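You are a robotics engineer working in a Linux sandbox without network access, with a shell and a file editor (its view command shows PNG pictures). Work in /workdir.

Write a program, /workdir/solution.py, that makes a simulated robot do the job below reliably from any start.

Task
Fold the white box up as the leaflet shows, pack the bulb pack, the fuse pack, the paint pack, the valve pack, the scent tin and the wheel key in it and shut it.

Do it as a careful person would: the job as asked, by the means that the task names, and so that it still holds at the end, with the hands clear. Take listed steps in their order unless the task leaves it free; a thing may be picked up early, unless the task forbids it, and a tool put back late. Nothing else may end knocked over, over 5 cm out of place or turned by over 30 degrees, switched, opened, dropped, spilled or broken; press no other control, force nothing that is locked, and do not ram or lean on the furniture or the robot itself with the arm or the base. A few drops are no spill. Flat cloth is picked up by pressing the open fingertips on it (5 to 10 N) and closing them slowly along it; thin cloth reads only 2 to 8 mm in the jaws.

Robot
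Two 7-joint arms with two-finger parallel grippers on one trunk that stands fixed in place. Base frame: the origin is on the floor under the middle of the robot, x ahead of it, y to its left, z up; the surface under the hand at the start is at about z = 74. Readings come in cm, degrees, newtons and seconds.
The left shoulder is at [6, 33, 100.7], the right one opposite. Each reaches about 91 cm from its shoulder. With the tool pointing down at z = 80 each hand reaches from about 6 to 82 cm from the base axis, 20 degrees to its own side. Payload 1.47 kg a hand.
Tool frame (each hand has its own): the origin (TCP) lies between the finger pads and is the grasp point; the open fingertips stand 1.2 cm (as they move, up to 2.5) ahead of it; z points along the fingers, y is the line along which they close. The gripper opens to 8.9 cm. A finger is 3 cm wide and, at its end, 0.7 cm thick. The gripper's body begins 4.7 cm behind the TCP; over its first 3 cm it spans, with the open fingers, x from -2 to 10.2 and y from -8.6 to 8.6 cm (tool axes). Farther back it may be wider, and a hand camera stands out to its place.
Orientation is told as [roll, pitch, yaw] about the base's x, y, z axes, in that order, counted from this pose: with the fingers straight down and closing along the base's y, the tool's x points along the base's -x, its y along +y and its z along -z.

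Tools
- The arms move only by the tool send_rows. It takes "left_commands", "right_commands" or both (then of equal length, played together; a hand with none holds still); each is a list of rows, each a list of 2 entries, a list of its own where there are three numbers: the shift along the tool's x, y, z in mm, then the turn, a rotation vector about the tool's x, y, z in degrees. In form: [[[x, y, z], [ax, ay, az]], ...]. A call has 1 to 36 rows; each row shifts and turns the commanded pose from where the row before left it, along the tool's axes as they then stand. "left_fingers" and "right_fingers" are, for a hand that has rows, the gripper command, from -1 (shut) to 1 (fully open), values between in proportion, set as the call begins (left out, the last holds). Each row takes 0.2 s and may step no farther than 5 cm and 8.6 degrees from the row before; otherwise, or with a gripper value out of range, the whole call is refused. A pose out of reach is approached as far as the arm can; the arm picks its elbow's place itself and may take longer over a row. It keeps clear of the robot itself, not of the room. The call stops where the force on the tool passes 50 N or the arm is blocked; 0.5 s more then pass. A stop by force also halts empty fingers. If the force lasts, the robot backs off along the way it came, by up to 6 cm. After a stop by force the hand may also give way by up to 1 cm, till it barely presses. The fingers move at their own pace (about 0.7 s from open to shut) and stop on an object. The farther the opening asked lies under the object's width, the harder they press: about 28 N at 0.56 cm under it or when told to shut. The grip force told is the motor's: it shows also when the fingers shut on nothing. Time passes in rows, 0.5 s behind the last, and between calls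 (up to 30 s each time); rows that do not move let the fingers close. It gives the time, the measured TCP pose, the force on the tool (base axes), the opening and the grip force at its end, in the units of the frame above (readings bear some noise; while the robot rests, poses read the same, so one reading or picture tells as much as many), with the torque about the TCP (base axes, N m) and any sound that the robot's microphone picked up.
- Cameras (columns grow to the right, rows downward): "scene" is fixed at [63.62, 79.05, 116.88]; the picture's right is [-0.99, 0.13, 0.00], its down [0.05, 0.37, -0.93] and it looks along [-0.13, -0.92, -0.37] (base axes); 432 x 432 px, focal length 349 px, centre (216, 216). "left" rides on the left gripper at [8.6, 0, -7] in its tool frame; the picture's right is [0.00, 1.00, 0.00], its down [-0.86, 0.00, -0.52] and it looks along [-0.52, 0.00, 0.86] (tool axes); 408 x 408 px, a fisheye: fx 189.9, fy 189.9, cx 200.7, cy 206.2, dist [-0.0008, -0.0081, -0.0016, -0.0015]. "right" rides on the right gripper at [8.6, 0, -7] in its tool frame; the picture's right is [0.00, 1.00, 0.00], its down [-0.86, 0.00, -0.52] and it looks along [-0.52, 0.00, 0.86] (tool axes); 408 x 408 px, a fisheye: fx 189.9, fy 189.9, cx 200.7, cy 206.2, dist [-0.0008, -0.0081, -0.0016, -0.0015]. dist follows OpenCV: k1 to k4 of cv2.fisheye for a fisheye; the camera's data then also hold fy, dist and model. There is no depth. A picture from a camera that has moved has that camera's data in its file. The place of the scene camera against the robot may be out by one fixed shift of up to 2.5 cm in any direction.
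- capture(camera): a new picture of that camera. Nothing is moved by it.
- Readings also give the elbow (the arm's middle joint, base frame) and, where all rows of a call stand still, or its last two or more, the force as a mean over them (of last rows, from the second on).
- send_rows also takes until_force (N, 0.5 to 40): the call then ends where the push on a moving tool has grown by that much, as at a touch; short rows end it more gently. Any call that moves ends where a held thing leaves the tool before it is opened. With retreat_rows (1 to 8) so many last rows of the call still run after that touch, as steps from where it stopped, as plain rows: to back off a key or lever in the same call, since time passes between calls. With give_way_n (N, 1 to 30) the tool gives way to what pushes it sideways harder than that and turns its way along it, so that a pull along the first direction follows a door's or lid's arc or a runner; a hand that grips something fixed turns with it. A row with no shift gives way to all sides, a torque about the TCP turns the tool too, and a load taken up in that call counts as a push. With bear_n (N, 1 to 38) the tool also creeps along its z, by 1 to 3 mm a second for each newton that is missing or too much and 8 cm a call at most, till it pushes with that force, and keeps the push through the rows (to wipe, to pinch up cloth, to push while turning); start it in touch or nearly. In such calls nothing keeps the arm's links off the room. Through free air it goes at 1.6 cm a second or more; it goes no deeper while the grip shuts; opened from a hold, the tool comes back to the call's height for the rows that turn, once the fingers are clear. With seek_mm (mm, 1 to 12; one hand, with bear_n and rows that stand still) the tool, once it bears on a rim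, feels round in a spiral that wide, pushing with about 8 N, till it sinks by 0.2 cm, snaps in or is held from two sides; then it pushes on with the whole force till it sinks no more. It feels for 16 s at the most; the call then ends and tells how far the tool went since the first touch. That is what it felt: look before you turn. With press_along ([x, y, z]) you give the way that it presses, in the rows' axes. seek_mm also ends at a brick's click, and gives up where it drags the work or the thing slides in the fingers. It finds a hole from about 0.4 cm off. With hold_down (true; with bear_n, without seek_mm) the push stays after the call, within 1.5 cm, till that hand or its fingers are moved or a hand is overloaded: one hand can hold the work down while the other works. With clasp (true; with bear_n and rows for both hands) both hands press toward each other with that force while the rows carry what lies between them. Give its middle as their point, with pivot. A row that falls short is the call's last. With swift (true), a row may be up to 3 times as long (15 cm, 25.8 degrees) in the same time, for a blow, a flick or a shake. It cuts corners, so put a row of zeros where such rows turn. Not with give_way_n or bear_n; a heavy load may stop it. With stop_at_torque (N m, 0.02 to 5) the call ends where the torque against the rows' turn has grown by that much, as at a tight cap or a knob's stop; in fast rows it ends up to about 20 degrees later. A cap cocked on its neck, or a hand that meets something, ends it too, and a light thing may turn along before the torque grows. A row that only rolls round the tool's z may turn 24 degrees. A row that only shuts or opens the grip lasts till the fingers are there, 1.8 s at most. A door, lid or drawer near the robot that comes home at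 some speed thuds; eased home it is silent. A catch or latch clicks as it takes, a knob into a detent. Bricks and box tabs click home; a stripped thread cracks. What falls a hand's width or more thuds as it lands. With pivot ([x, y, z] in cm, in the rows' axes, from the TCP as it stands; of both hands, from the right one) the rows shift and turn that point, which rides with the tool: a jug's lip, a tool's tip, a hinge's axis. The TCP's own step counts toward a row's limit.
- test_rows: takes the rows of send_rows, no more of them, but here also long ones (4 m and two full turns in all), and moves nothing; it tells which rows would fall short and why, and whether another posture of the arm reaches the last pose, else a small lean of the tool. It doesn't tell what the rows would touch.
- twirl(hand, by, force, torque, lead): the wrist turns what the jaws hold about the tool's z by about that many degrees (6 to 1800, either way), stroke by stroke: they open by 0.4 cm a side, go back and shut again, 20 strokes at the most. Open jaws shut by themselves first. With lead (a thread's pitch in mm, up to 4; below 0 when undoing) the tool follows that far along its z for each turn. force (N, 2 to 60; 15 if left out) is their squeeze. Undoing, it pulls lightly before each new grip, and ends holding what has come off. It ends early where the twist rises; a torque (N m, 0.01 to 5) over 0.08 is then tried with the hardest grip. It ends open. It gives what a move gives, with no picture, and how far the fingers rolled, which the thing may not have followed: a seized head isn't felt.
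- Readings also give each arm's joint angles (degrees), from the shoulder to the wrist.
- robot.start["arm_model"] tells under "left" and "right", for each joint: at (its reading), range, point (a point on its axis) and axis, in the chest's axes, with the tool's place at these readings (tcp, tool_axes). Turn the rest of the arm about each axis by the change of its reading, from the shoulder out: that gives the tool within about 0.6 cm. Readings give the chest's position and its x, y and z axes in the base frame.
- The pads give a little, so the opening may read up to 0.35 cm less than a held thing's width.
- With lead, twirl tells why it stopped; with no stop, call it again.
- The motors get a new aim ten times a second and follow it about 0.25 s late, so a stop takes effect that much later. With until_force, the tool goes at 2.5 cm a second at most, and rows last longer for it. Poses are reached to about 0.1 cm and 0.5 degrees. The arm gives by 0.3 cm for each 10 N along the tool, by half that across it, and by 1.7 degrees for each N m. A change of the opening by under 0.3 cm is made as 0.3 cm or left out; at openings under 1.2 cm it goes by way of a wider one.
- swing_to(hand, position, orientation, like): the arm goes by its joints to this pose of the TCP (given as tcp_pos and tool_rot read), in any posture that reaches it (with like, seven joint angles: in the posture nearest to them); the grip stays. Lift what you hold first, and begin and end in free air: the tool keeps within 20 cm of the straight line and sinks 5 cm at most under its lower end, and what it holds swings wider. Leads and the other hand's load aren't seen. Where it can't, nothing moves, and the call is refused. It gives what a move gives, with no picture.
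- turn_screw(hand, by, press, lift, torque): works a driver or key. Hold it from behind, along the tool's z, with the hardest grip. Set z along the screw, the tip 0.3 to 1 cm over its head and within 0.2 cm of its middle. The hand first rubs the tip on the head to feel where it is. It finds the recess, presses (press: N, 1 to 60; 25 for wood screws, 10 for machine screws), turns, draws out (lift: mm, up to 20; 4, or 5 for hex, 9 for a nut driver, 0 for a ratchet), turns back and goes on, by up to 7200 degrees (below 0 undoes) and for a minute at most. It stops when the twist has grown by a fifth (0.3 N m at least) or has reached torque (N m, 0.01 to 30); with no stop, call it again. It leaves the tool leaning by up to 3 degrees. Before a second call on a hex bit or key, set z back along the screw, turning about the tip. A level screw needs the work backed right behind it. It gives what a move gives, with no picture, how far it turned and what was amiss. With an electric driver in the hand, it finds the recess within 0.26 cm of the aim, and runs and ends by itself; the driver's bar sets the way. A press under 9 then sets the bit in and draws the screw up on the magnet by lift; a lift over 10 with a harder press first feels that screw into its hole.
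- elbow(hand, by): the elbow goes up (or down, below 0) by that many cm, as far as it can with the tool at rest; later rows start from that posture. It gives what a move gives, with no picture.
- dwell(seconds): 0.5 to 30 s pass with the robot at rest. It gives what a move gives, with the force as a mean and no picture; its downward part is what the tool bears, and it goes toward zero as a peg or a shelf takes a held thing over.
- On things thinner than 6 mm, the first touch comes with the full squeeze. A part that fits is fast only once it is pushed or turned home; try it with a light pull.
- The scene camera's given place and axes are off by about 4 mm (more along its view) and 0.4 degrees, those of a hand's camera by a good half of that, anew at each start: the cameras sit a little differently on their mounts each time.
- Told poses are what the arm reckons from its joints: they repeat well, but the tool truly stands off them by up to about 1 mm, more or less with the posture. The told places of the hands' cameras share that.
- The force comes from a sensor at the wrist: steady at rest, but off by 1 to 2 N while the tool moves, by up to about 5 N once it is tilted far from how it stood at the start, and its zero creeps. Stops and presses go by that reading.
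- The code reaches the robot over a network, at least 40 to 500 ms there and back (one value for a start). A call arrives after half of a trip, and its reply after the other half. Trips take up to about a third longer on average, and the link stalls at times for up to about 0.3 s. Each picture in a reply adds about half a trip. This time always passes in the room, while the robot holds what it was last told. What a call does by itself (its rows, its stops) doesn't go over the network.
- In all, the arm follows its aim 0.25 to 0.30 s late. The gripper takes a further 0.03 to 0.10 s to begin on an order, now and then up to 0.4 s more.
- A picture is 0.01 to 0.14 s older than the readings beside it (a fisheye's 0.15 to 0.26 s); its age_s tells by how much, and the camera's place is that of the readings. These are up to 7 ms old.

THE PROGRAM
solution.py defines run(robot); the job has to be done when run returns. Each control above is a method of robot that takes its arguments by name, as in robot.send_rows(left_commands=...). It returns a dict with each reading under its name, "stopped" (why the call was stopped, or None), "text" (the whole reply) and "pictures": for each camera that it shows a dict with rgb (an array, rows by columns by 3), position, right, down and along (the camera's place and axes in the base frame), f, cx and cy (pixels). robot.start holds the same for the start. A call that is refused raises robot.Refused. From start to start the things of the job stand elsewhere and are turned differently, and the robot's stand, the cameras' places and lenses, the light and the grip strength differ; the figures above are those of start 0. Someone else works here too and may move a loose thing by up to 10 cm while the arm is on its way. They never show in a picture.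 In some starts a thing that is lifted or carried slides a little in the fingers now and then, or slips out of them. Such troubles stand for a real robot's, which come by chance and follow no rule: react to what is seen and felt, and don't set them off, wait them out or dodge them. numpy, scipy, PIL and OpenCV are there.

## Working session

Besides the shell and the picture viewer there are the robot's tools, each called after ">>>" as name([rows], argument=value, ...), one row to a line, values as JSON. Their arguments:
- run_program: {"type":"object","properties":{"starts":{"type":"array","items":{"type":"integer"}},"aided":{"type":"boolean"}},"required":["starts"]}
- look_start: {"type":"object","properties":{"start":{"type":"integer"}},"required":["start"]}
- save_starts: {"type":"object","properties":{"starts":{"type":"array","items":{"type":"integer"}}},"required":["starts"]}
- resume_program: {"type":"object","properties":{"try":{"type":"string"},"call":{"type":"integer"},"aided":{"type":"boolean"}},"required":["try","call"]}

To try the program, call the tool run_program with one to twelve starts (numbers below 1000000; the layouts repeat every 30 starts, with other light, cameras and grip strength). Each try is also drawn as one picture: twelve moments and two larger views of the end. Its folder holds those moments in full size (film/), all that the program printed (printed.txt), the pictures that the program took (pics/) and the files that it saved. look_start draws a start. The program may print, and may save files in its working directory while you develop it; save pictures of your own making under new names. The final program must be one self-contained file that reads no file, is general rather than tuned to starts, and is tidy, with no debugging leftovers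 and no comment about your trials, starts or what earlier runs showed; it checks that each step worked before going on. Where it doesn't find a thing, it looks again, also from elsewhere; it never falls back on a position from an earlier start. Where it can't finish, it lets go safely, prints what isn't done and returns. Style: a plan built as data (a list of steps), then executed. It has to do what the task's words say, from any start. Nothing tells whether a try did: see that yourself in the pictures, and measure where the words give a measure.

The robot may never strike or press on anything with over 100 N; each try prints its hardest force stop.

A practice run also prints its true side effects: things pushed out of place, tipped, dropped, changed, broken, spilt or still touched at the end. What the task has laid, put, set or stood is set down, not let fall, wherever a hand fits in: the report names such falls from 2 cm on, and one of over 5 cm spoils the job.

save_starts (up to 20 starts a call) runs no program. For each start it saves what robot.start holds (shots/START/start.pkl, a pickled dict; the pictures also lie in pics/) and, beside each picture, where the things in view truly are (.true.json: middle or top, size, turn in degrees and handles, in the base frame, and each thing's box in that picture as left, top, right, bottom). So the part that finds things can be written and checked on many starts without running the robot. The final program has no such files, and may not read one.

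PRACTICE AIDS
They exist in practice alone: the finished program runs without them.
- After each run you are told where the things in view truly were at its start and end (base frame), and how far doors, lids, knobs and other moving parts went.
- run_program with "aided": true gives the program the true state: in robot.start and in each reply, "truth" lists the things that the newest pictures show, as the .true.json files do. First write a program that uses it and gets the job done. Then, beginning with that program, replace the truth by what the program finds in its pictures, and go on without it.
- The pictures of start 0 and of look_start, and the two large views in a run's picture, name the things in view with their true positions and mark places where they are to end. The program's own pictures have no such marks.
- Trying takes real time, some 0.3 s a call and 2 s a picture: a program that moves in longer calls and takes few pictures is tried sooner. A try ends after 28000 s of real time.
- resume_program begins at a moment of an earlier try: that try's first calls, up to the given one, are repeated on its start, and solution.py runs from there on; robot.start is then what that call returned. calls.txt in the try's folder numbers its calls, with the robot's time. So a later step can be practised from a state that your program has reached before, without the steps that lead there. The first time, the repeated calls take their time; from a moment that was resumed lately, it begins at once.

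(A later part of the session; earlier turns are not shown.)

```bash
cd /workdir; ls; ls src; wc -l src/*.py; cat src/g_fold.py
```

```text
build.py
camlib.py
dev.py
dev_collect.py
dev_tail.py
e1.py
e2.py
e3.py
e4.py
e5.py
e6.py
f1.py
f2.py
f3.py
f4.py
f5.py
f6.py
f7.py
jl.sh
l1.sh
layouts.pkl
layouts.py
lg.sh
lib.py
lk.py
mont.py
pics
pv.py
runs
shots
sm.py
solution.py
src
start0
steps.py
t.py
tmp
vt.py
a_geometry.py
b_box.py
c_vision.py
d_things.py
e_rig.py
f_look.py
g_fold.py
h_pack.py
i_plan.py
   75 src/a_geometry.py
  124 src/b_box.py
  197 src/c_vision.py
  148 src/d_things.py
  184 src/e_rig.py
  167 src/f_look.py
  382 src/g_fold.py
  272 src/h_pack.py
  149 src/i_plan.py
 1698 total


# ---------------------------------------------------------------- folding
# Points and tool orientations are in box axes. "Near" panels hang over the table's edge.

SLIP, FLEX = 0.13, 0.55                        # what the fingertips lose of a slide: a share, and a length


def work_place(job):
    """Where the blank is folded: one side over the table's edge, with room for a finger before the robot's stand."""
    box = job.box
    return Box(max(job.edge + 6, 37.4), -9 * box.side, 90 * box.side, box.folds)


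def approach(job, hand, pose, **options):
    job.rig.go(hand, *job.rig.over(hand, pose, job.clear_height()), **options)


def hold(job, hand, a, v, rot, newtons, z=CARD):
    """Pin the card down with the shut fingertips."""
    rig, box, spot = job.rig, job.box, lowest_spot(rot)
    approach(job, hand, box.at((a, v, max(6.5, z + 2)), rot, spot), gap=0, still=1)
    zero = rig.force(hand)
    rig.go(hand, box.at((a, v, z - 0.7), rot, spot), touch=4)
    if not -0.6 < box.spot_of(rig.pose(hand), spot)[2] - z < 1.2:
        raise Trouble('the fingers did not land on the card')
    rig.bear(hand, newtons, zero)
    confirm(job, hand)


def align(job, attempt):
    """Slide the blank under two fingertips till one side hangs over the table's edge."""
    rig, box, goal = job.rig, job.box, work_place(job)
    spots = {box.fore: (0, -3.5, 0), box.rear: (0, 25, 0)}
    travel = {hand: norm(goal.world(spot) - box.world(spot)) + 0.3 for hand, spot in spots.items()}
    for hand, spot in spots.items():           # the finger that the blank turns about presses less
        hold(job, hand, *spot[:2], tool(), 5 + 11 * travel[hand] / max(travel.values()))
    shift, swivel = goal.centre - box.centre, wrap(goal.lid - box.lid)
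    shares = np.linspace(0, 1 + SLIP, 3 + int(norm(shift) + abs(swivel) / 2.5))[1:]
    ways = {hand: [] for hand in spots}
    for hand, share in product(spots, shares):
        (point, rot), turned = rig.aim[hand], spin(Z * swivel * share)
        slide = box.centre + shift * share + turned @ (point - box.centre) - point
        ways[hand].append((point + slide * (1 + FLEX / (norm(slide) + 0.15)), turned @ rot))
    job.box = box.moved(*shift[:2], swivel)
    rig.move(ways, still=2)
    rig.lift_off(*spots)


def aligned(job, attempt):
    off = job.box.world([(0, -15, 0), (0, 0, 0), (0, 31, 0)]) - work_place(job).centre
    return np.abs(off[:, 0]).max() < 0.65 + 0.1 * min(attempt, 4) and abs(off[1, 1]) < 2


def start_far_panel(job, attempt, name, clamp, lifter, v, width, reach, top):
    """Clamp a far panel and tip the rest of the blank up from its near edge, which opens the crease."""
    rig, box = job.rig, job.box
    clamp, lifter = getattr(box, clamp), getattr(box, lifter)
    rot, hinge = tool(0, 180, 30), PANELS[name].hinge[0]

    def at(a, z):
        return box.at((a, v[1], z), rot, CAMERA_EDGE)

    def carrying(angle):
        return at(hinge - (hinge + reach) * cos(angle) + 1.25, HALF + (hinge + reach) * sin(angle) - 2.17)

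    approach(job, lifter, box.at((-reach - 3, v[1], 14), tool(), TIP), gap=0)
    hold(job, clamp, hinge + width - 1.7, v[0], tool(), 18)
    way_in = [at(-reach - 3, 10), at(-reach - 2.6, 3), at(-reach + 0.6, -2.6)]
    rig.go(lifter, *way_in, carrying(-1), step=2)
    rig.go(lifter, *map(carrying, np.linspace(2, top, 12)), step=2, still=20)
    rig.go(lifter, *map(carrying, np.linspace(top - 4, -1, 11)), *way_in[::-1], step=3)
    rig.go(clamp, raised(rig.pose(clamp), 0.1), raised(rig.pose(clamp), 1.6), step=0.3)
    job.box = box.moved(folds={name: 0.4 * top})
    job.marks.add(name + ' started')


def swing(hinge, out, width, angle, inset, slope):
    """Where the fingertip is when a finger of this slope carries a panel's edge an inset from its tip."""
    def way(t):
        return out * cos(t) + Z * sin(t)

    return vec(*hinge, HALF) + width * way(angle) + HALF * way(angle - 90) - inset * way(max(angle, slope))


def overfold(job, hand, rot, spot, path, start, top, limit, seconds):
    """Carry a panel along a path of angles far past square, hold it there and let it spring back."""
    rig, box = job.rig, job.box
    zero, angle = rig.force(hand), 125
    rig.go(hand, *(box.at(path(t), rot, spot) for t in np.linspace(start, angle, 21)))
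    while angle < top + 15 and norm(rig.force(hand) - zero) < limit:
        tip = box.spot_of(rig.pose(hand), spot)
        reached = min(range(90, 180), key=lambda t: norm(path(t) - tip))
        if reached >= top - 2:
            break
        angle += min(8, top - reached + 1)
        rig.go(hand, box.at(path(angle), rot, spot))
    rig.wait(seconds)
    rig.go(hand, *(box.at(path(t), rot, spot) for t in np.linspace(angle - 10, 55, 8)),
           box.at(path(35) + Z * 9, rot, spot))


def fold_far_panel(job, attempt, name, holder, pin, v, width, top, limit, seconds):
    """Push a started far panel up by its edge and over."""
    rig, box = job.rig, job.box
    holder, hand = (box.rear, box.fore) if holder == 'rear' else (box.fore, box.rear)
    hinge, rot = PANELS[name].hinge[0], tool(0, -90 if hand == box.fore else 90, 10)

    def path(angle):
        return swing((hinge, v), X, width, angle, 1.25, 90) - X * 0.45 * np.clip((70 - angle) / 40, 0, 1)

    approach(job, hand, box.at((hinge + width + 1.2, v, 12), rot, BACK_EDGE), gap=0)
    hold(job, holder, *pin)
    job.marks.discard(name + ' started')
    rig.go(hand, *(box.at((hinge + width + a, v, 0.4), rot, BACK_EDGE) for a in (1.2, -0.55)))
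    overfold(job, hand, rot, BACK_EDGE, path, 20, top + 4 * attempt, limit, min(30, seconds + 8 * attempt))
    rig.lift_off(holder)


def fold_near_panel(job, attempt, name, pin, v, width, top, limit, seconds):
    """Lift an overhanging panel from below and push it over."""
    rig, box = job.rig, job.box
    hinge, rot = PANELS[name].hinge[0], tool(0, 180, 30)

    def path(angle):
        return swing((hinge, v), -X, width, angle, np.interp(angle, (20, 50), (1.9, 1.25)), 60)

    approach(job, box.rear, box.at((hinge - width - 2.2, v, 10), rot, CAMERA_EDGE), gap=0)
    hold(job, box.fore, *pin)
    rig.go(box.rear, *(box.at((hinge - width - a, v, z), rot, CAMERA_EDGE) for a, z in ((2.2, 3), (0, -2))))
    overfold(job, box.rear, rot, CAMERA_EDGE, path, -5, top + 4 * attempt, limit, min(30, seconds + 8 * attempt))
    rig.lift_off(box.fore)


def fold_ears(job, attempt, which, least, top, seconds):
    """Sweep the ears at the front or the back into the box."""
    rig, box = job.rig, job.box
    way = 1 if which == 'back' else -1
    hand, holder = (box.rear, box.fore)[::way]
    rot = tool(0, 90 * way, 12)
    hold(job, holder, 0, -2 * way, tool(0, -90 * way, 20), 25)
    for end, sign in ENDS.items():
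        if box.folds[f'{end} {which} ear'] >= least:
            continue

        def behind(angle, rise=0):
            along, back = vec(-sign * sin(angle), way * cos(angle), 0), vec(sign * cos(angle), way * sin(angle), 0)
            point = vec(sign * 10.45, way * EAR, 2 + rise) + 3.6 * along + back * (np.abs(back) @ (1.48, 0.7, 0) + HALF)
            return box.at(point - X * sign * np.interp(angle, (0, 40, 90, 130), (0, 0.6, 0.6, 0)), rot, TIP)

        approach(job, hand, behind(-40, 7), gap=0)
        rig.go(hand, behind(-40), *map(behind, np.linspace(-30, top, 18)))
        rig.wait(seconds * 3 ** min(attempt, 1))
        rig.go(hand, *map(behind, np.linspace(top - 15, 0.4 * top, 6)), behind(0.4 * top, 8))
    rig.lift_off(holder)


def lift_by_corner(job, pin, rot, spot, hinge, width, inset, top, middle, seconds):
    """Lift a front panel by its overhanging corner, slide along it toward the middle and push it over."""
    rig, box, hand = job.rig, job.box, job.box.fore
    slope = np.degrees(np.arcsin(-rot[2, 2]))

    def carrying(angle, a):
        point = swing((a, hinge), -Y, width, angle, np.interp(angle, (20, 55), (inset + 0.4, inset)), slope)
        return box.at(point, rot, spot)

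    approach(job, hand, box.at((-9.4, -22, 12), rot, TIP), gap=0)
    hold(job, box.rear, *pin)
    rig.go(hand, box.at((-9.4, -21.2, 8), rot, spot), box.at((-9.4, -19.8, -1.8), rot, spot))
    rig.go(hand, *(carrying(t, np.interp(t, (42, 77), (-9.4, middle))) for t in np.linspace(-6, top, 24)), step=1.5)
    rig.wait(seconds)
    rig.go(hand, *(carrying(t, middle) for t in np.linspace(top - 10, 45, 6)),
           box.at((middle, hinge - width - 3, 8), rot, spot))
    rig.lift_off(box.rear)


def crease_wall_top(job, attempt):
    lift_by_corner(job, (1, -10.8, tool(0, 90, 45), 30), tool(0, -90, 35), REAR_FACE,
                   hinge=-13.1, width=5.05, inset=1.2, top=112 + 10 * attempt, middle=-6, seconds=8)


def raise_front_wall(job, attempt):
    """The finger's edge does this, since the raised inner wall would catch on the links behind its face."""
    lift_by_corner(job, (-1, 2, tool(-20, 90, 35), 30), tool(90, -90, 40), CAMERA_EDGE,
                   hinge=FRONT, width=4.95, inset=1.4, top=88, middle=-1, seconds=5 + 8 * attempt)


# The open jaws roll the front wall over: the inner fingertip's v and z, and the outer one's z.
ROLL = ((-4.9, 7.4, 3.8), (-4.35, 6.15, 3.7), (-4.3, 5.1, 3.5), (-4.4, 4.15, 3.2), (-4.7, 3.35, 3.0),
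        (-5.05, 2.5, 2.5), (-5.3, 1.55, 1.55), (-5.8, 1.1, 1.1))


def roll_front_wall(job, attempt):
    """Roll the inner wall down over the ears between the jaws."""
    rig, box, hand = job.rig, job.box, job.box.fore

    def jaws(inner, outer):
        span = vec(*inner) - vec(*outer)
        gap = norm(span)
        return box.at((3, *outer), tool(0, -90, bearing(span)), (0, gap / 2, tip_ahead(gap))), gap

    pose, gap = jaws((-12.6, 7.4), (-16, 3.8))
    approach(job, hand, pose, gap=gap)
    hold(job, box.rear, -1, 2, tool(-20, 90, 35), 30)
    zero = rig.force(hand)
    for v, z, outer in ROLL:
        pose, gap = jaws((v, z), (-8.45, outer))
        if not rig.go(hand, pose, gap=gap, step=1, angle=4, still=1):
            rig.go(hand, pose, step=1, angle=4, still=1)
        if (rig.force(hand) - zero)[2] > 22:
            raise Trouble('the front wall jams')
    rig.lift_off(box.rear, by=3)
    pinch_front_wall(job)


def pinch_front_wall(job):
    """Shut the jaws on the double wall, rocking it outward so that its tabs don't stick on the base."""
    rig, box, hand = job.rig, job.box, job.box.fore
    rig.go(hand, raised(rig.pose(hand), 0.1), gap=0, still=8)
    upright = rig.aim[hand]
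    for lean in (6, 9, 12, 12, 15, 15):
        if rig.gap(hand) < 1.05:
            break
        spot = (0, rig.gap(hand) / 2, REACH)
        rig.go(hand, box.at(box.spot_of(upright, spot), tool(0, -90, lean), spot), angle=3, still=3)
        rig.go(hand, upright, angle=3, still=2)
    rig.go(hand, gap=5, still=4)
    rig.lift_off(hand, box.rear, by=7)


def lock_front_wall(job, attempt):
    """Press the double wall down till its tabs click into the base."""
    rig, box, hand = job.rig, job.box, job.box.fore

    def on_top(z):
        return box.at((1, -7.9 + 0.15 * (5.3 - z), z), tool(), TIP)

    approach(job, hand, on_top(6.5), gap=0, still=2)
    zero = rig.force(hand)
    for z in np.arange(5.3, 2.8, -0.3):
        rig.go(hand, on_top(z), step=0.3, still=1)
        if (rig.force(hand) - zero)[2] > 30:
            confirm(job, hand)
            job.marks.add('locked')
            break
    rig.lift_off(hand)


def fold_flap(job, attempt):
    """Crease the flap only part way: its spring against the front wall is what keeps the lid shut."""
    rig, box, hand, rot = job.rig, job.box, job.box.rear, tool(0, 90, 35)
    top, rim = 112 + 12 * attempt, FLAP + TUCK

    def at(a, v, z):
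        return box.at((a, v, z), rot, FORE_FACE)

    def carrying(angle, a):
        return at(*swing((a, FLAP), Y, TUCK, angle, np.interp(angle, (20, 55), (1.6, 1.1)), 55))

    approach(job, hand, at(-8.4, rim + 3, 10), gap=0)
    hold(job, box.fore, 0.5, 21, tool(0, -80, 25), 28)
    rig.go(hand, at(-8.4, rim + 1.6, -1.8))
    rig.go(hand, *(carrying(t, -8.4) for t in np.linspace(-6, 66, 12)), step=1.5, still=8)
    rig.go(hand, carrying(45, -8.4), carrying(20, -8.4), at(-8.4, rim + 1.5, 1), at(0.5, rim + 1.5, 1),
           at(0.5, rim + 1, 0.4))
    rig.go(hand, *(carrying(t, 0.5) for t in np.linspace(24, top, 20)), step=1.5)
    rig.wait(2)
    rig.go(hand, *(carrying(t, 0.5) for t in np.linspace(top - 12, 45, 6)), at(0, FLAP + 6, 8))
    rig.lift_off(box.fore)


def start_back_wall(job, attempt):
    """Lift the lid by its overhanging edge, so that a finger can get under it afterwards."""
    rig, box, hand, rot = job.rig, job.box, job.box.rear, tool(0, 180, 38)
    top, radius = 54 + 5 * attempt, 7.0

    def at(a, v, z):
        return box.at((a, v, z), rot, CAMERA_EDGE)

    def carrying(angle):
        edge = swing((-9.85, BACK), Y, radius, angle, 0, 0)
        return at(*(edge + Y * 0.6 * sin(angle) + 2.2 * rot[:, 2]))

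    approach(job, hand, at(-15, 22, 12), gap=0)
    hold(job, box.fore, -1, 3, tool(0, -90, 25), 28)
    rig.go(hand, at(-13, BACK + radius, 4), at(-11.5, BACK + radius, -2.4), carrying(-4))
    rig.go(hand, *map(carrying, np.linspace(0, top, 18)), step=1)
    rig.wait(5)
    rig.go(hand, *map(carrying, np.linspace(top - 8, 15, 5)), at(-14, BACK + radius, 2), at(-17, 20, 18))
    rig.lift_off(box.fore)


def under_lid(box, angle, rot, spot, inset):
    """The pose in which a finger carries the flat back wall and lid at this angle."""
    return box.at(swing((0, BACK), Y, FLAP - BACK, angle, inset, np.degrees(np.arcsin(-rot[2, 2]))), rot, spot)


def raise_back_wall(job, attempt):
    rig, box, hand, rot = job.rig, job.box, job.box.rear, tool(0, 90, 58)
    start = np.clip(box.folds['back wall'] - 8, 10, 30)
    under_finger = KINDS['fuse pack'].size[2] if 'fuse pack' in job.packed else 0

    def carrying(angle):
        return under_lid(box, angle, rot, FORE_FACE, 2.5)

    approach(job, hand, box.at((0, 34, 8), rot, FORE_FACE), gap=0)
    hold(job, box.fore, -1, 3.5, tool(0, -90, 25), 28, z=CARD + under_finger)
    rig.go(hand, carrying(start))
    rig.go(hand, *map(carrying, np.linspace(start, 96, 24)), step=1.5)
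    rig.wait(10)
    rig.go(hand, *map(carrying, np.linspace(88, 32, 7)), box.at((0, 32, 14), rot, FORE_FACE))
    rig.lift_off(box.fore)


def pull_onto_table(job, attempt):
    """Take the box by its front wall and slide it wholly onto the table."""
    rig, box, hand = job.rig, job.box, job.box.fore
    goal = work_place(job).moved(dx=5.5)
    approach(job, hand, box.at((0, -EAR, 9), tool(), TIP), gap=3)
    if not rig.go(hand, box.at((0, -EAR, 3), tool(), TIP), touch=5):
        raise Trouble('the fingers did not pass the front wall')
    rig.go(hand, gap=0.5, still=5)
    job.box = goal
    rig.go(hand, goal.at((0, -EAR, 3), tool(), TIP), step=1, angle=3)
    rig.go(hand, gap=3, still=3)
    rig.lift_off(hand)


def on_the_table(job, attempt):
    goal = work_place(job).moved(dx=5.5)
    return norm(job.box.centre - goal.centre) < 1.5 and abs(wrap(job.box.lid - goal.lid)) < 5


def on_lid(rise, distance, above=HALF):
    """A point on the lid's outer face while the back wall stands and the lid is open by this angle."""
    return vec(0, BACK - distance * cos(rise) + above * sin(rise), 4.96 + distance * sin(rise) + above * cos(rise))


def shut_lid(job, attempt):
    """One finger brings the lid down while the other backs the back wall; the other hand tucks the flap in."""
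    rig, box = job.rig, job.box
    rear, fore, gap = box.rear, box.fore, 6.8
    inner, outer = (0, gap / 2, tip_ahead(gap)), (0, gap / 2 + 0.52, tip_ahead(gap))

    def raising(angle):
        return under_lid(box, angle, tool(0, 90, 50), outer, np.interp(angle, (60, 90), (2.5, 5)))

    def tipping(rise):
        distance, lean = (np.interp(rise, (45, 90), span) for span in ((7.5, 10.3), (40, 50)))
        return box.at(on_lid(rise, distance), tool(0, 90, lean), outer if rise > lean else inner)

    def closing(rise, back=8.36):
        point = on_lid(rise, 6)
        return box.at(point, tool(0, 90, np.degrees(np.arccos(min(1, (back - point[1]) / gap)))), inner)

    def tucking(angle):
        point = on_lid(20, FLAP - LID, 0) + vec(0, -TUCK * cos(angle - 20) - HALF, -TUCK * sin(angle - 20) - 1)
        return box.at(point, tool(-90), BACK_EDGE)

    start, flap = box.folds['back wall'] - 9, min(box.folds['flap'], 60)
    approach(job, rear, box.at((0, 32, 16), tool(0, 90, 50), outer), gap=gap)
    rig.go(rear, raising(start))
    hold(job, fore, 0, -7.85, tool(0, -90, 48), 15, z=5.1)
    rig.go(rear, *map(raising, np.linspace(start + 6, 90, 10)), step=2)
    rig.go(rear, *map(tipping, np.linspace(85, 40, 12)), step=1.2)
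    rig.go(rear, *map(closing, np.linspace(35, 20, 5)), step=1, angle=4, still=2)
    point, rot = rig.pose(fore)
    out = -box.axes[:, 1]
    rig.go(fore, (point + Z * 0.1, rot), (point + Z * 0.5, rot), step=0.2)
    rig.go(fore, (point + Z * 0.8 + out * 3, rot), (point + Z * 3 + out * 8, rot),
           box.at((0, -14, 9), tool(-90), BACK_EDGE), tucking(flap - 12))
    rig.go(fore, *map(tucking, np.linspace(flap, 102, 6)), step=0.4, still=2)
    rig.go(rear, *map(closing, (17, 14, 12, 9)), step=0.3, angle=2, still=2)
    point, rot = rig.pose(fore)
    rig.go(fore, (point + out * 4, rot), (point + Z * 6 + out * 8, rot))
    zero = rig.force(rear)
    for rise in (4, 0, -3, -5, -7):
        rig.go(rear, closing(rise, 8.5), step=0.4, angle=2, still=1)
        if (rig.force(rear) - zero)[2] > 12:
            break
    rig.wait(5)
    rig.lift_off(rear)
```

```bash
cd /workdir; cat src/a_geometry.py src/b_box.py src/e_rig.py; cat tmp/sh.py
```

```text
"""Fold the white mailer box, pack the six things in it and shut it.

The flat blank is laid along the table's edge so that a finger gets under its panels. One hand holds
it down while the other folds each panel past square, because the creases spring back. The hand
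cameras measure the box and its folds after every step. Lengths are in cm, angles in degrees.
"""
from collections import namedtuple
from contextlib import suppress
from functools import partial
from itertools import product

import cv2
import numpy as np
from scipy.ndimage import map_coordinates
from scipy.optimize import least_squares, minimize
from scipy.spatial.transform import Rotation

X, Y, Z = np.eye(3)
TABLE = 74.0
SIGN = {'left': 1, 'right': -1}
TRIES = 4


class Trouble(Exception):
    """A step went wrong; it may be tried again after a new look."""


# ---------------------------------------------------------------- geometry

def vec(*values):
    return np.array(values, float)


def norm(v):
    return float(np.linalg.norm(v))


def unit(v):
    return v / (np.linalg.norm(v, axis=-1, keepdims=True) + 1e-12)


def cos(angle):
    return np.cos(np.radians(angle))


def sin(angle):
    return np.sin(np.radians(angle))


def wrap(angle, period=360):
    return (angle + period / 2) % period - period / 2


def heading(angle):
    return vec(cos(angle), sin(angle), 0)


def bearing(v):
    return float(np.degrees(np.arctan2(v[1], v[0])))


def spin(rotvec):
    return Rotation.from_rotvec(np.radians(rotvec)).as_matrix()


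def turn(a, b):
    """Rotation vector from orientation a to orientation b, in the axes of a."""
    return np.degrees(Rotation.from_matrix(a.T @ b).as_rotvec())


def tool(camera=0, toward=0, lean=0):
    """Fingers down with the camera on the given bearing, the wrist then leant toward another bearing."""
    x = heading(camera)
    return spin(heading(toward + 90) * lean) @ np.c_[x, np.cross(-Z, x), -Z]


# ---------------------------------------------------------------- the box
# Box axes: origin on the table under the middle of the base, a away from the robot, v toward the lid.

CARD, HALF = 0.3, 0.15                         # the card's thickness, and half of it
SIDE, FRONT, BACK = 10.16, -8.16, 8.16         # where the creases lie on the flat blank
TOP, INNER, LID, WING, FLAP, EAR = -12.97, -13.62, 12.97, 9.7, 28.27, 7.83
WALL, TUCK = 4.8, 3.9                          # width of a wall, and of a wing or the flap
Panel = namedtuple('Panel', 'parent hinge out outline')
ENDS = {'far': 1, 'near': -1}


def blank_panels():
    def across(parent, v, out, half):
        return Panel(parent, vec(0, v, HALF), out, half + [(-a, w) for a, w in half[::-1]])

    panels = {
        'base': across(None, 0, Y, [(SIDE, FRONT), (SIDE, BACK)]),
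        'front wall': across('base', FRONT, -Y, [(SIDE, TOP), (SIDE, FRONT)]),
        'wall top': across('front wall', TOP, -Y, [(9.95, INNER), (9.95, TOP)]),
        'inner wall': across('wall top', INNER, -Y, [(3.7, -18.2), (4.0, -18.5), (7.2, -18.5), (7.5, -18.2),
                                                     (9.55, -18.2), (9.85, INNER)]),
        'back wall': across('base', BACK, Y, [(10.0, BACK), (10.0, LID)]),
        'lid': across('back wall', LID, Y, [(WING, LID), (WING, FLAP)]),
        'flap': across('lid', FLAP, Y, [(9.1, FLAP), (8.0, 32.2)]),
    }
    for end, s in ENDS.items():
        for name, parent, hinge, out, outline in (
            ('side', 'base', (SIDE, 0), X, [(SIDE, -EAR), (14.95, -EAR), (14.95, EAR), (SIDE, EAR)]),
            ('front ear', end + ' side', (0, -EAR), -Y,
             [(10.45, -13.7), (13.85, -13.7), (14.8, -11.8), (14.8, -EAR), (10.45, -EAR)]),
            ('back ear', end + ' side', (0, EAR), Y,
             [(10.45, EAR), (14.8, EAR), (14.8, 11.3), (13.8, 13.25), (10.45, 13.25)]),
            ('wing', 'lid', (WING, 0), X,
             [(WING, 13.5), (11.1, 14.2), (12.1, 15.2), (13.6, 18), (13.6, 26), (WING, 27.5)]),
        ):
            flip = vec(s, 1, 1)
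            panels[f'{end} {name}'] = Panel(parent, vec(*hinge, HALF) * flip, out * flip,
                                            [(s * a, v) for a, v in outline[::s]])
    return panels


PANELS = blank_panels()
NAMES = list(PANELS)
STEEPEST = 100                                 # no crease stays folded farther


def outline_points():
    """Rows of: panel, crease that the point lies on (or -1), point, way along the edge, way out."""
    rows = []
    for i, name in enumerate(NAMES):
        corners = np.array([(a, v, HALF) for a, v in PANELS[name].outline])
        for p, q in zip(corners, np.roll(corners, -1, 0)):
            along, n = unit(q - p), int(norm(q - p) / 0.6)
            for point in (p + (q - p) * (k + 0.5) / n for k in range(n)):
                crease = -1
                for j, (other, panel) in enumerate(PANELS.items()):
                    joined = other == name or panel.parent == name
                    inside = cv2.pointPolygonTest(np.float32(panel.outline), tuple(point[:2]), True) > -0.02
                    if j and joined and inside and abs((point - panel.hinge) @ panel.out) < 0.02:
                        crease = j
                rows.append([i, crease, *point, *along, *np.cross(along, Z)])
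    table = np.array(rows)
    return table[:, 0].astype(int), table[:, 1].astype(int), table[:, 2:5], table[:, 5:8], table[:, 8:]


OWNER, CREASE, POINT, ALONG, OUTWARD = outline_points()


class Box:
    """Where the box lies, which way its lid points and how far each panel is folded."""

    def __init__(self, x, y, lid, folds=None):
        self.centre, self.lid = vec(x, y, TABLE), lid
        self.folds = dict(folds or dict.fromkeys(NAMES, 0.0))
        self.side = 1 if sin(lid) > 0 else -1
        self.axes = np.c_[self.side * heading(lid - 90), heading(lid), Z]
        self.rear, self.fore = ('left', 'right')[::self.side]      # the hands on the lid's and the front's side

    def moved(self, dx=0.0, dy=0.0, dturn=0.0, folds=None):
        return Box(self.centre[0] + dx, self.centre[1] + dy, self.lid + dturn, {**self.folds, **(folds or {})})

    def folded(self, folds, slack=0):
        return all(self.folds[name] >= least - slack for name, least in folds.items())

    def world(self, point):
        return self.centre + np.asarray(point, float) @ self.axes.T

    def local(self, point):
        return (point - self.centre) @ self.axes

    def encloses(self, points, margin=0.0):
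        """Whether points lie over the base."""
        return np.all(np.abs(self.local(points)[..., :2]) < vec(SIDE, BACK) + margin, -1)

    def at(self, point, rot, spot):
        """The hand's pose that puts a spot of the tool on a point; point and rot are in box axes."""
        return self.world(vec(*point) - rot @ vec(*spot)), self.axes @ rot @ np.diag([1.0, self.side, 1.0])

    def spot_of(self, pose, spot):
        return self.local(pose[0] + pose[1] @ (vec(*spot) * vec(1, self.side, 1)))

    def frames(self):
        """For each panel, the rotation and the shift that take the flat blank's points to the base frame."""
        bends = spin([np.cross(p.out, Z) * self.folds[name] for name, p in PANELS.items()])
        placed = {None: (self.axes, self.centre)}
        for (name, panel), bend in zip(PANELS.items(), bends):
            rot, shift = placed[panel.parent]
            placed[name] = rot @ bend, shift + rot @ (panel.hinge - bend @ panel.hinge)
        return np.array([placed[n][0] for n in NAMES]), np.array([placed[n][1] for n in NAMES])

    def rim(self):
        """The outline's points in the base frame."""
        rots, shifts = self.frames()
        return np.einsum('nij,nj->ni', rots[OWNER], POINT) + shifts[OWNER]

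    def top(self):
        """The height of the highest panel above the table."""
        return self.rim()[:, 2].max() - TABLE

    def corners(self):
        return [np.array([(a, v, HALF) for a, v in p.outline]) @ rot.T + shift
                for p, rot, shift in zip(PANELS.values(), *self.frames())]



# ---------------------------------------------------------------- moving the arms

DOWN = np.diag([-1.0, 1.0, -1.0])
REACH = 2.48                                   # of the shut fingertips, ahead of the TCP
TIP = (0, 0, REACH)                            # spots on the shut fingertips, in tool axes
CAMERA_EDGE, BACK_EDGE = (1.48, 0, REACH), (-1.48, 0, REACH)
REAR_FACE, FORE_FACE = (0, -0.52, REACH), (0, 0.52, REACH)
REST, PLAIN = vec(46, 22, TABLE + 31), [15, 0, 0, 120, 0, 60, 0]       # a resting hand's place and joint angles


def shoulder(hand):
    return vec(6, 33 * SIGN[hand], 100.7)


def slack(hand, pose):
    """How much farther the arm could stretch."""
    point, along = pose[0], pose[1][:, 2]
    back = shoulder(hand) - point + 24.7 * along
    return 64.9 - norm(back - 7.6 * unit(back - (back @ along) * along))


def within_reach(hand, pose):
    """The pose, leant toward the shoulder as far as it takes to reach it."""
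    axis = heading(bearing(shoulder(hand) - pose[0]) + 90)
    poses = [(pose[0], spin(axis * lean) @ pose[1]) for lean in range(0, 40, 3)]
    return next((leant for leant in poses if slack(hand, leant) > 1.5), poses[-1])


def tip_ahead(gap):
    """How far the fingertips stand ahead of the TCP at this opening."""
    return np.sqrt(30.25 - (gap / 2 - 0.895) ** 2) - 2.95


def lowest_spot(rot):
    return (*(vec(1.48, 0.52) * np.clip(-20 * rot[2, :2], -1, 1)), REACH)


def raised(pose, by):
    return pose[0] + Z * by, pose[1]


def wrist_angles(hand, pose):
    """A pose's lean as a rotation vector, and its camera's bearing counted from the wrist's stop."""
    point, rot = pose
    axis = np.cross(rot[:, 2], Z)
    lean = unit(axis) * np.degrees(np.arctan2(norm(axis), -rot[2, 2]))
    arm = bearing(point - 20 * rot[:, 2] - shoulder(hand))
    return lean, arm + wrap(bearing(spin(-lean) @ rot[:, 0]) - arm)


def leg(hand, start, end, step, angle):
    """Poses, one for each row, that lead straight from start to end."""
    (lean0, camera0), (lean1, camera1) = wrist_angles(hand, start), wrist_angles(hand, end)
    if norm(turn(start[1], end[1])) < 20:
        camera1 = camera0 + wrap(camera1 - camera0)
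    rows = max(norm(end[0] - start[0]) / step, (norm(lean1 - lean0) + abs(camera1 - camera0)) / angle, 0.5)
    return [(start[0] + (end[0] - start[0]) * t,
             spin(lean0 + (lean1 - lean0) * t) @ tool(camera0 + (camera1 - camera0) * t))
            for t in np.linspace(0, 1, int(np.ceil(rows - 1e-6)) + 1)[1:]]


class Rig:
    """The two arms. A pose is the TCP's position and the tool's axes, in the base frame."""

    def __init__(self, robot):
        self.robot, self.reading = robot, robot.start
        self.aim = {hand: self.pose(hand) for hand in SIGN}
        self.trail = {hand: [] for hand in SIGN}               # the way each hand came
        self.pushes = {}                                       # what the hands that hold something down press with
        self.mounts = {hand: np.zeros(6) for hand in SIGN}

    def pose(self, hand):
        rot = Rotation.from_euler('xyz', self.reading[hand + '_tool_rot'], degrees=True).as_matrix()
        return vec(*self.reading[hand + '_tcp_pos']), rot @ DOWN

    def force(self, hand):
        return vec(*self.reading[hand + '_contact_force'])

    def gap(self, hand):
        return self.reading[hand + '_finger_gap']

    def gripping(self, hand, newtons=1.5):
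        return self.reading[hand + '_grip_force'] > newtons and 'left the tool' not in self.reading['text']

    def shot(self, hand):
        picture = self.robot.capture(camera=hand)['pictures'][hand]
        return Shot(hand, picture, self.gap(hand), self.mounts[hand])

    def wait(self, seconds):
        self.reading = self.robot.dwell(seconds=seconds)

    def play(self, paths, gap, touch):
        """One call. Returns whether the paths were followed to their ends."""
        order = {} if touch is None else {'until_force': touch}
        for hand, path in paths.items():
            order[hand + '_commands'] = [[(10 * (q - p) @ rot).tolist(), turn(rot, then).tolist()]
                                         for (p, rot), (q, then) in zip([self.aim[hand]] + path, path)]
            if gap is not None:
                order[hand + '_fingers'] = float(np.clip(gap / 4.44 - 1, -1, 1))
        try:
            self.reading = self.robot.send_rows(**order)
        except self.robot.Refused as refusal:
            raise Trouble(f'a move was refused: {refusal}')
        text, stopped = self.reading['text'], self.reading['stopped']
        short = 'out of reach' in text or 'would meet' in text
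        for hand, path in paths.items():
            self.aim[hand] = self.pose(hand) if stopped or short else path[-1]
            last = np.argmin([norm(p - self.aim[hand][0]) for p, _ in path]) if stopped or short else len(path)
            self.trail[hand] += path[:last]
            self.pushes.pop(hand, None)
        eased = [hand for hand, (newtons, zero) in self.pushes.items()
                 if stopped and (self.force(hand) - zero)[2] < newtons / 3]        # a stop takes both hands' push off
        self.aim.update({hand: self.pose(hand) for hand in eased})
        if short:
            raise Trouble('a pose is out of reach')
        if stopped and 'left the tool' not in text and 'as much as was asked' not in text:
            raise Trouble(f'the arm was stopped: {stopped}')
        for hand in eased:
            self.bear(hand, *self.pushes[hand])
        return not stopped

    def move(self, ways, gap=None, step=4.0, angle=8.0, still=0, touch=None):
        """Take each hand through its poses. Returns False if a touch or a thing leaving the grip ended it."""
        paths = {}
        for hand, way in ways.items():
            paths[hand] = [self.aim[hand]]
            for pose in way or [self.aim[hand]]:
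                paths[hand] += leg(hand, paths[hand][-1], pose, step, angle)
        count = max(map(len, paths.values())) + still
        paths = {hand: path + path[-1:] * (count - len(path)) for hand, path in paths.items()}
        return all(self.play({hand: path[i:i + 36] for hand, path in paths.items()}, gap, touch)
                   for i in range(1, count, 36))

    def go(self, hand, *way, **options):
        return self.move({hand: way}, **options)

    def over(self, hand, goal, height):
        """The way to a pose that keeps the TCP at least this high above the table until it is over the goal."""
        return [within_reach(hand, raised(pose, max(0, TABLE + height - pose[0][2])))
                for pose in (self.aim[hand], goal)] + [goal]

    def bear(self, hand, newtons, zero):
        """Shift the aim of a touching hand till it presses straight down with this force."""
        for _ in range(4):
            excess = self.force(hand) - zero - Z * newtons
            if norm(excess) < 0.15 * newtons + 1:
                break
            point, rot = self.aim[hand]
            out = unit((point - shoulder(hand)) * (1, 1, 0))
            shift = excess * (0.035, 0.035, 0.05) + 0.02 * (out * excess[2] + Z * (out @ excess))
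            self.go(hand, (point + shift, rot), step=0.5)
        self.pushes[hand] = newtons, zero

    def lift_off(self, *hands, by=8):
        """Take the push off straight upward, so that nothing is dragged along."""
        self.move({hand: [raised(self.pose(hand), 0.1), raised(self.pose(hand), by)] for hand in hands})
        self.trail.update({hand: [] for hand in hands})

    def pressing(self, hand):
        return hand in self.pushes or self.force(hand)[2] > 8

    def back_out(self, hand, height):
        """Leave the way the hand came, as far as the first place at this height."""
        if self.pressing(hand):
            return self.lift_off(hand)
        way = self.trail[hand][::-1]
        clear = [i for i, (point, _) in enumerate(way) if point[2] > TABLE + height - 0.5]
        self.go(hand, *way[:clear[0] + 1 if clear else None])

    def rest(self, hand):
        """Swing an arm into its plain posture, high above the table."""
        self.go(hand, raised(self.aim[hand], max(0, REST[2] - self.aim[hand][0][2])))
        with suppress(self.robot.Refused):
            self.reading = self.robot.swing_to(hand=hand, position=(REST * (1, SIGN[hand], 1)).tolist(),
                                               orientation=[0, 0, 180], like=PLAIN)
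        self.aim[hand], self.trail[hand] = self.pose(hand), []

    def untwist(self, *hands):
        """An arm twists at the shoulder over many moves; left so, it runs into its stops."""
        for hand in hands:
            if abs(self.reading[hand + '_joint angles'][2]) > 15:
                self.rest(hand)
import glob,re,pickle,sys,numpy as np
exec(open('/workdir/vt.py').read())
for a in sys.argv[1:]:
  for d in sorted(glob.glob('/workdir/runs/'+a+'*')):
    L=open(d+'/log.txt').read().split('\n'); D=pickle.load(open(d+'/dev.pkl','rb'))
    for i,l in enumerate(L):
        if l.startswith('--- 22 shut'):
            rows=[x for x in L[i+1:i+26] if '*' in x.split('##')[0] and ' p[' in x]; c=int(rows[0].split()[0])
            lk=[k for k in D['looks'] if k['call']<c][-1]; b=Box(*lk['after']); w=lk['T']['white box']
            def get(x):
                m=re.search(r'[lr]\* p(\[[^\]]*\]) F(\[[^\]]*\])',x); return b.local(np.array(eval(m[1]))),np.array(eval(m[2]))@b.axes
            G=[get(x) for x in rows]; k=next(j for j,g in enumerate(G) if g[0][1]<-10.5 and g[0][2]>8 and j>5)
            err=b.local(vec(*w['centre']))[:2]; bu=b.local(vec(*lk['T']['bulb pack']['centre']))
            nxt=next(x for x in L[i:] if x.startswith('[22'))
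            print(d[-6:].replace('tart',''),l[-2:],'err',err,'FL%.0f/%s'%(b.folds['flap'],lk['truth'].get('flap')),'W%.0f/%s %.0f/%s'%(b.folds['far wing'],lk['truth'].get('far wing'),b.folds['near wing'],lk['truth'].get('near wing')),'bu%.1f'%bu[1],'| c20 %.2f %.1f'%(G[k-2][0][2],G[k-2][1][2]),'| tuck %.2f %.1f'%(G[k+1][0][1],G[k+1][1][1]),'|',' '.join('%.2f:%.0f'%(g[0][2],g[1][2]) for g in [G[k+2]]+G[k+4:k+8]),re.search(r'LID=\S+',nxt)[0])
```

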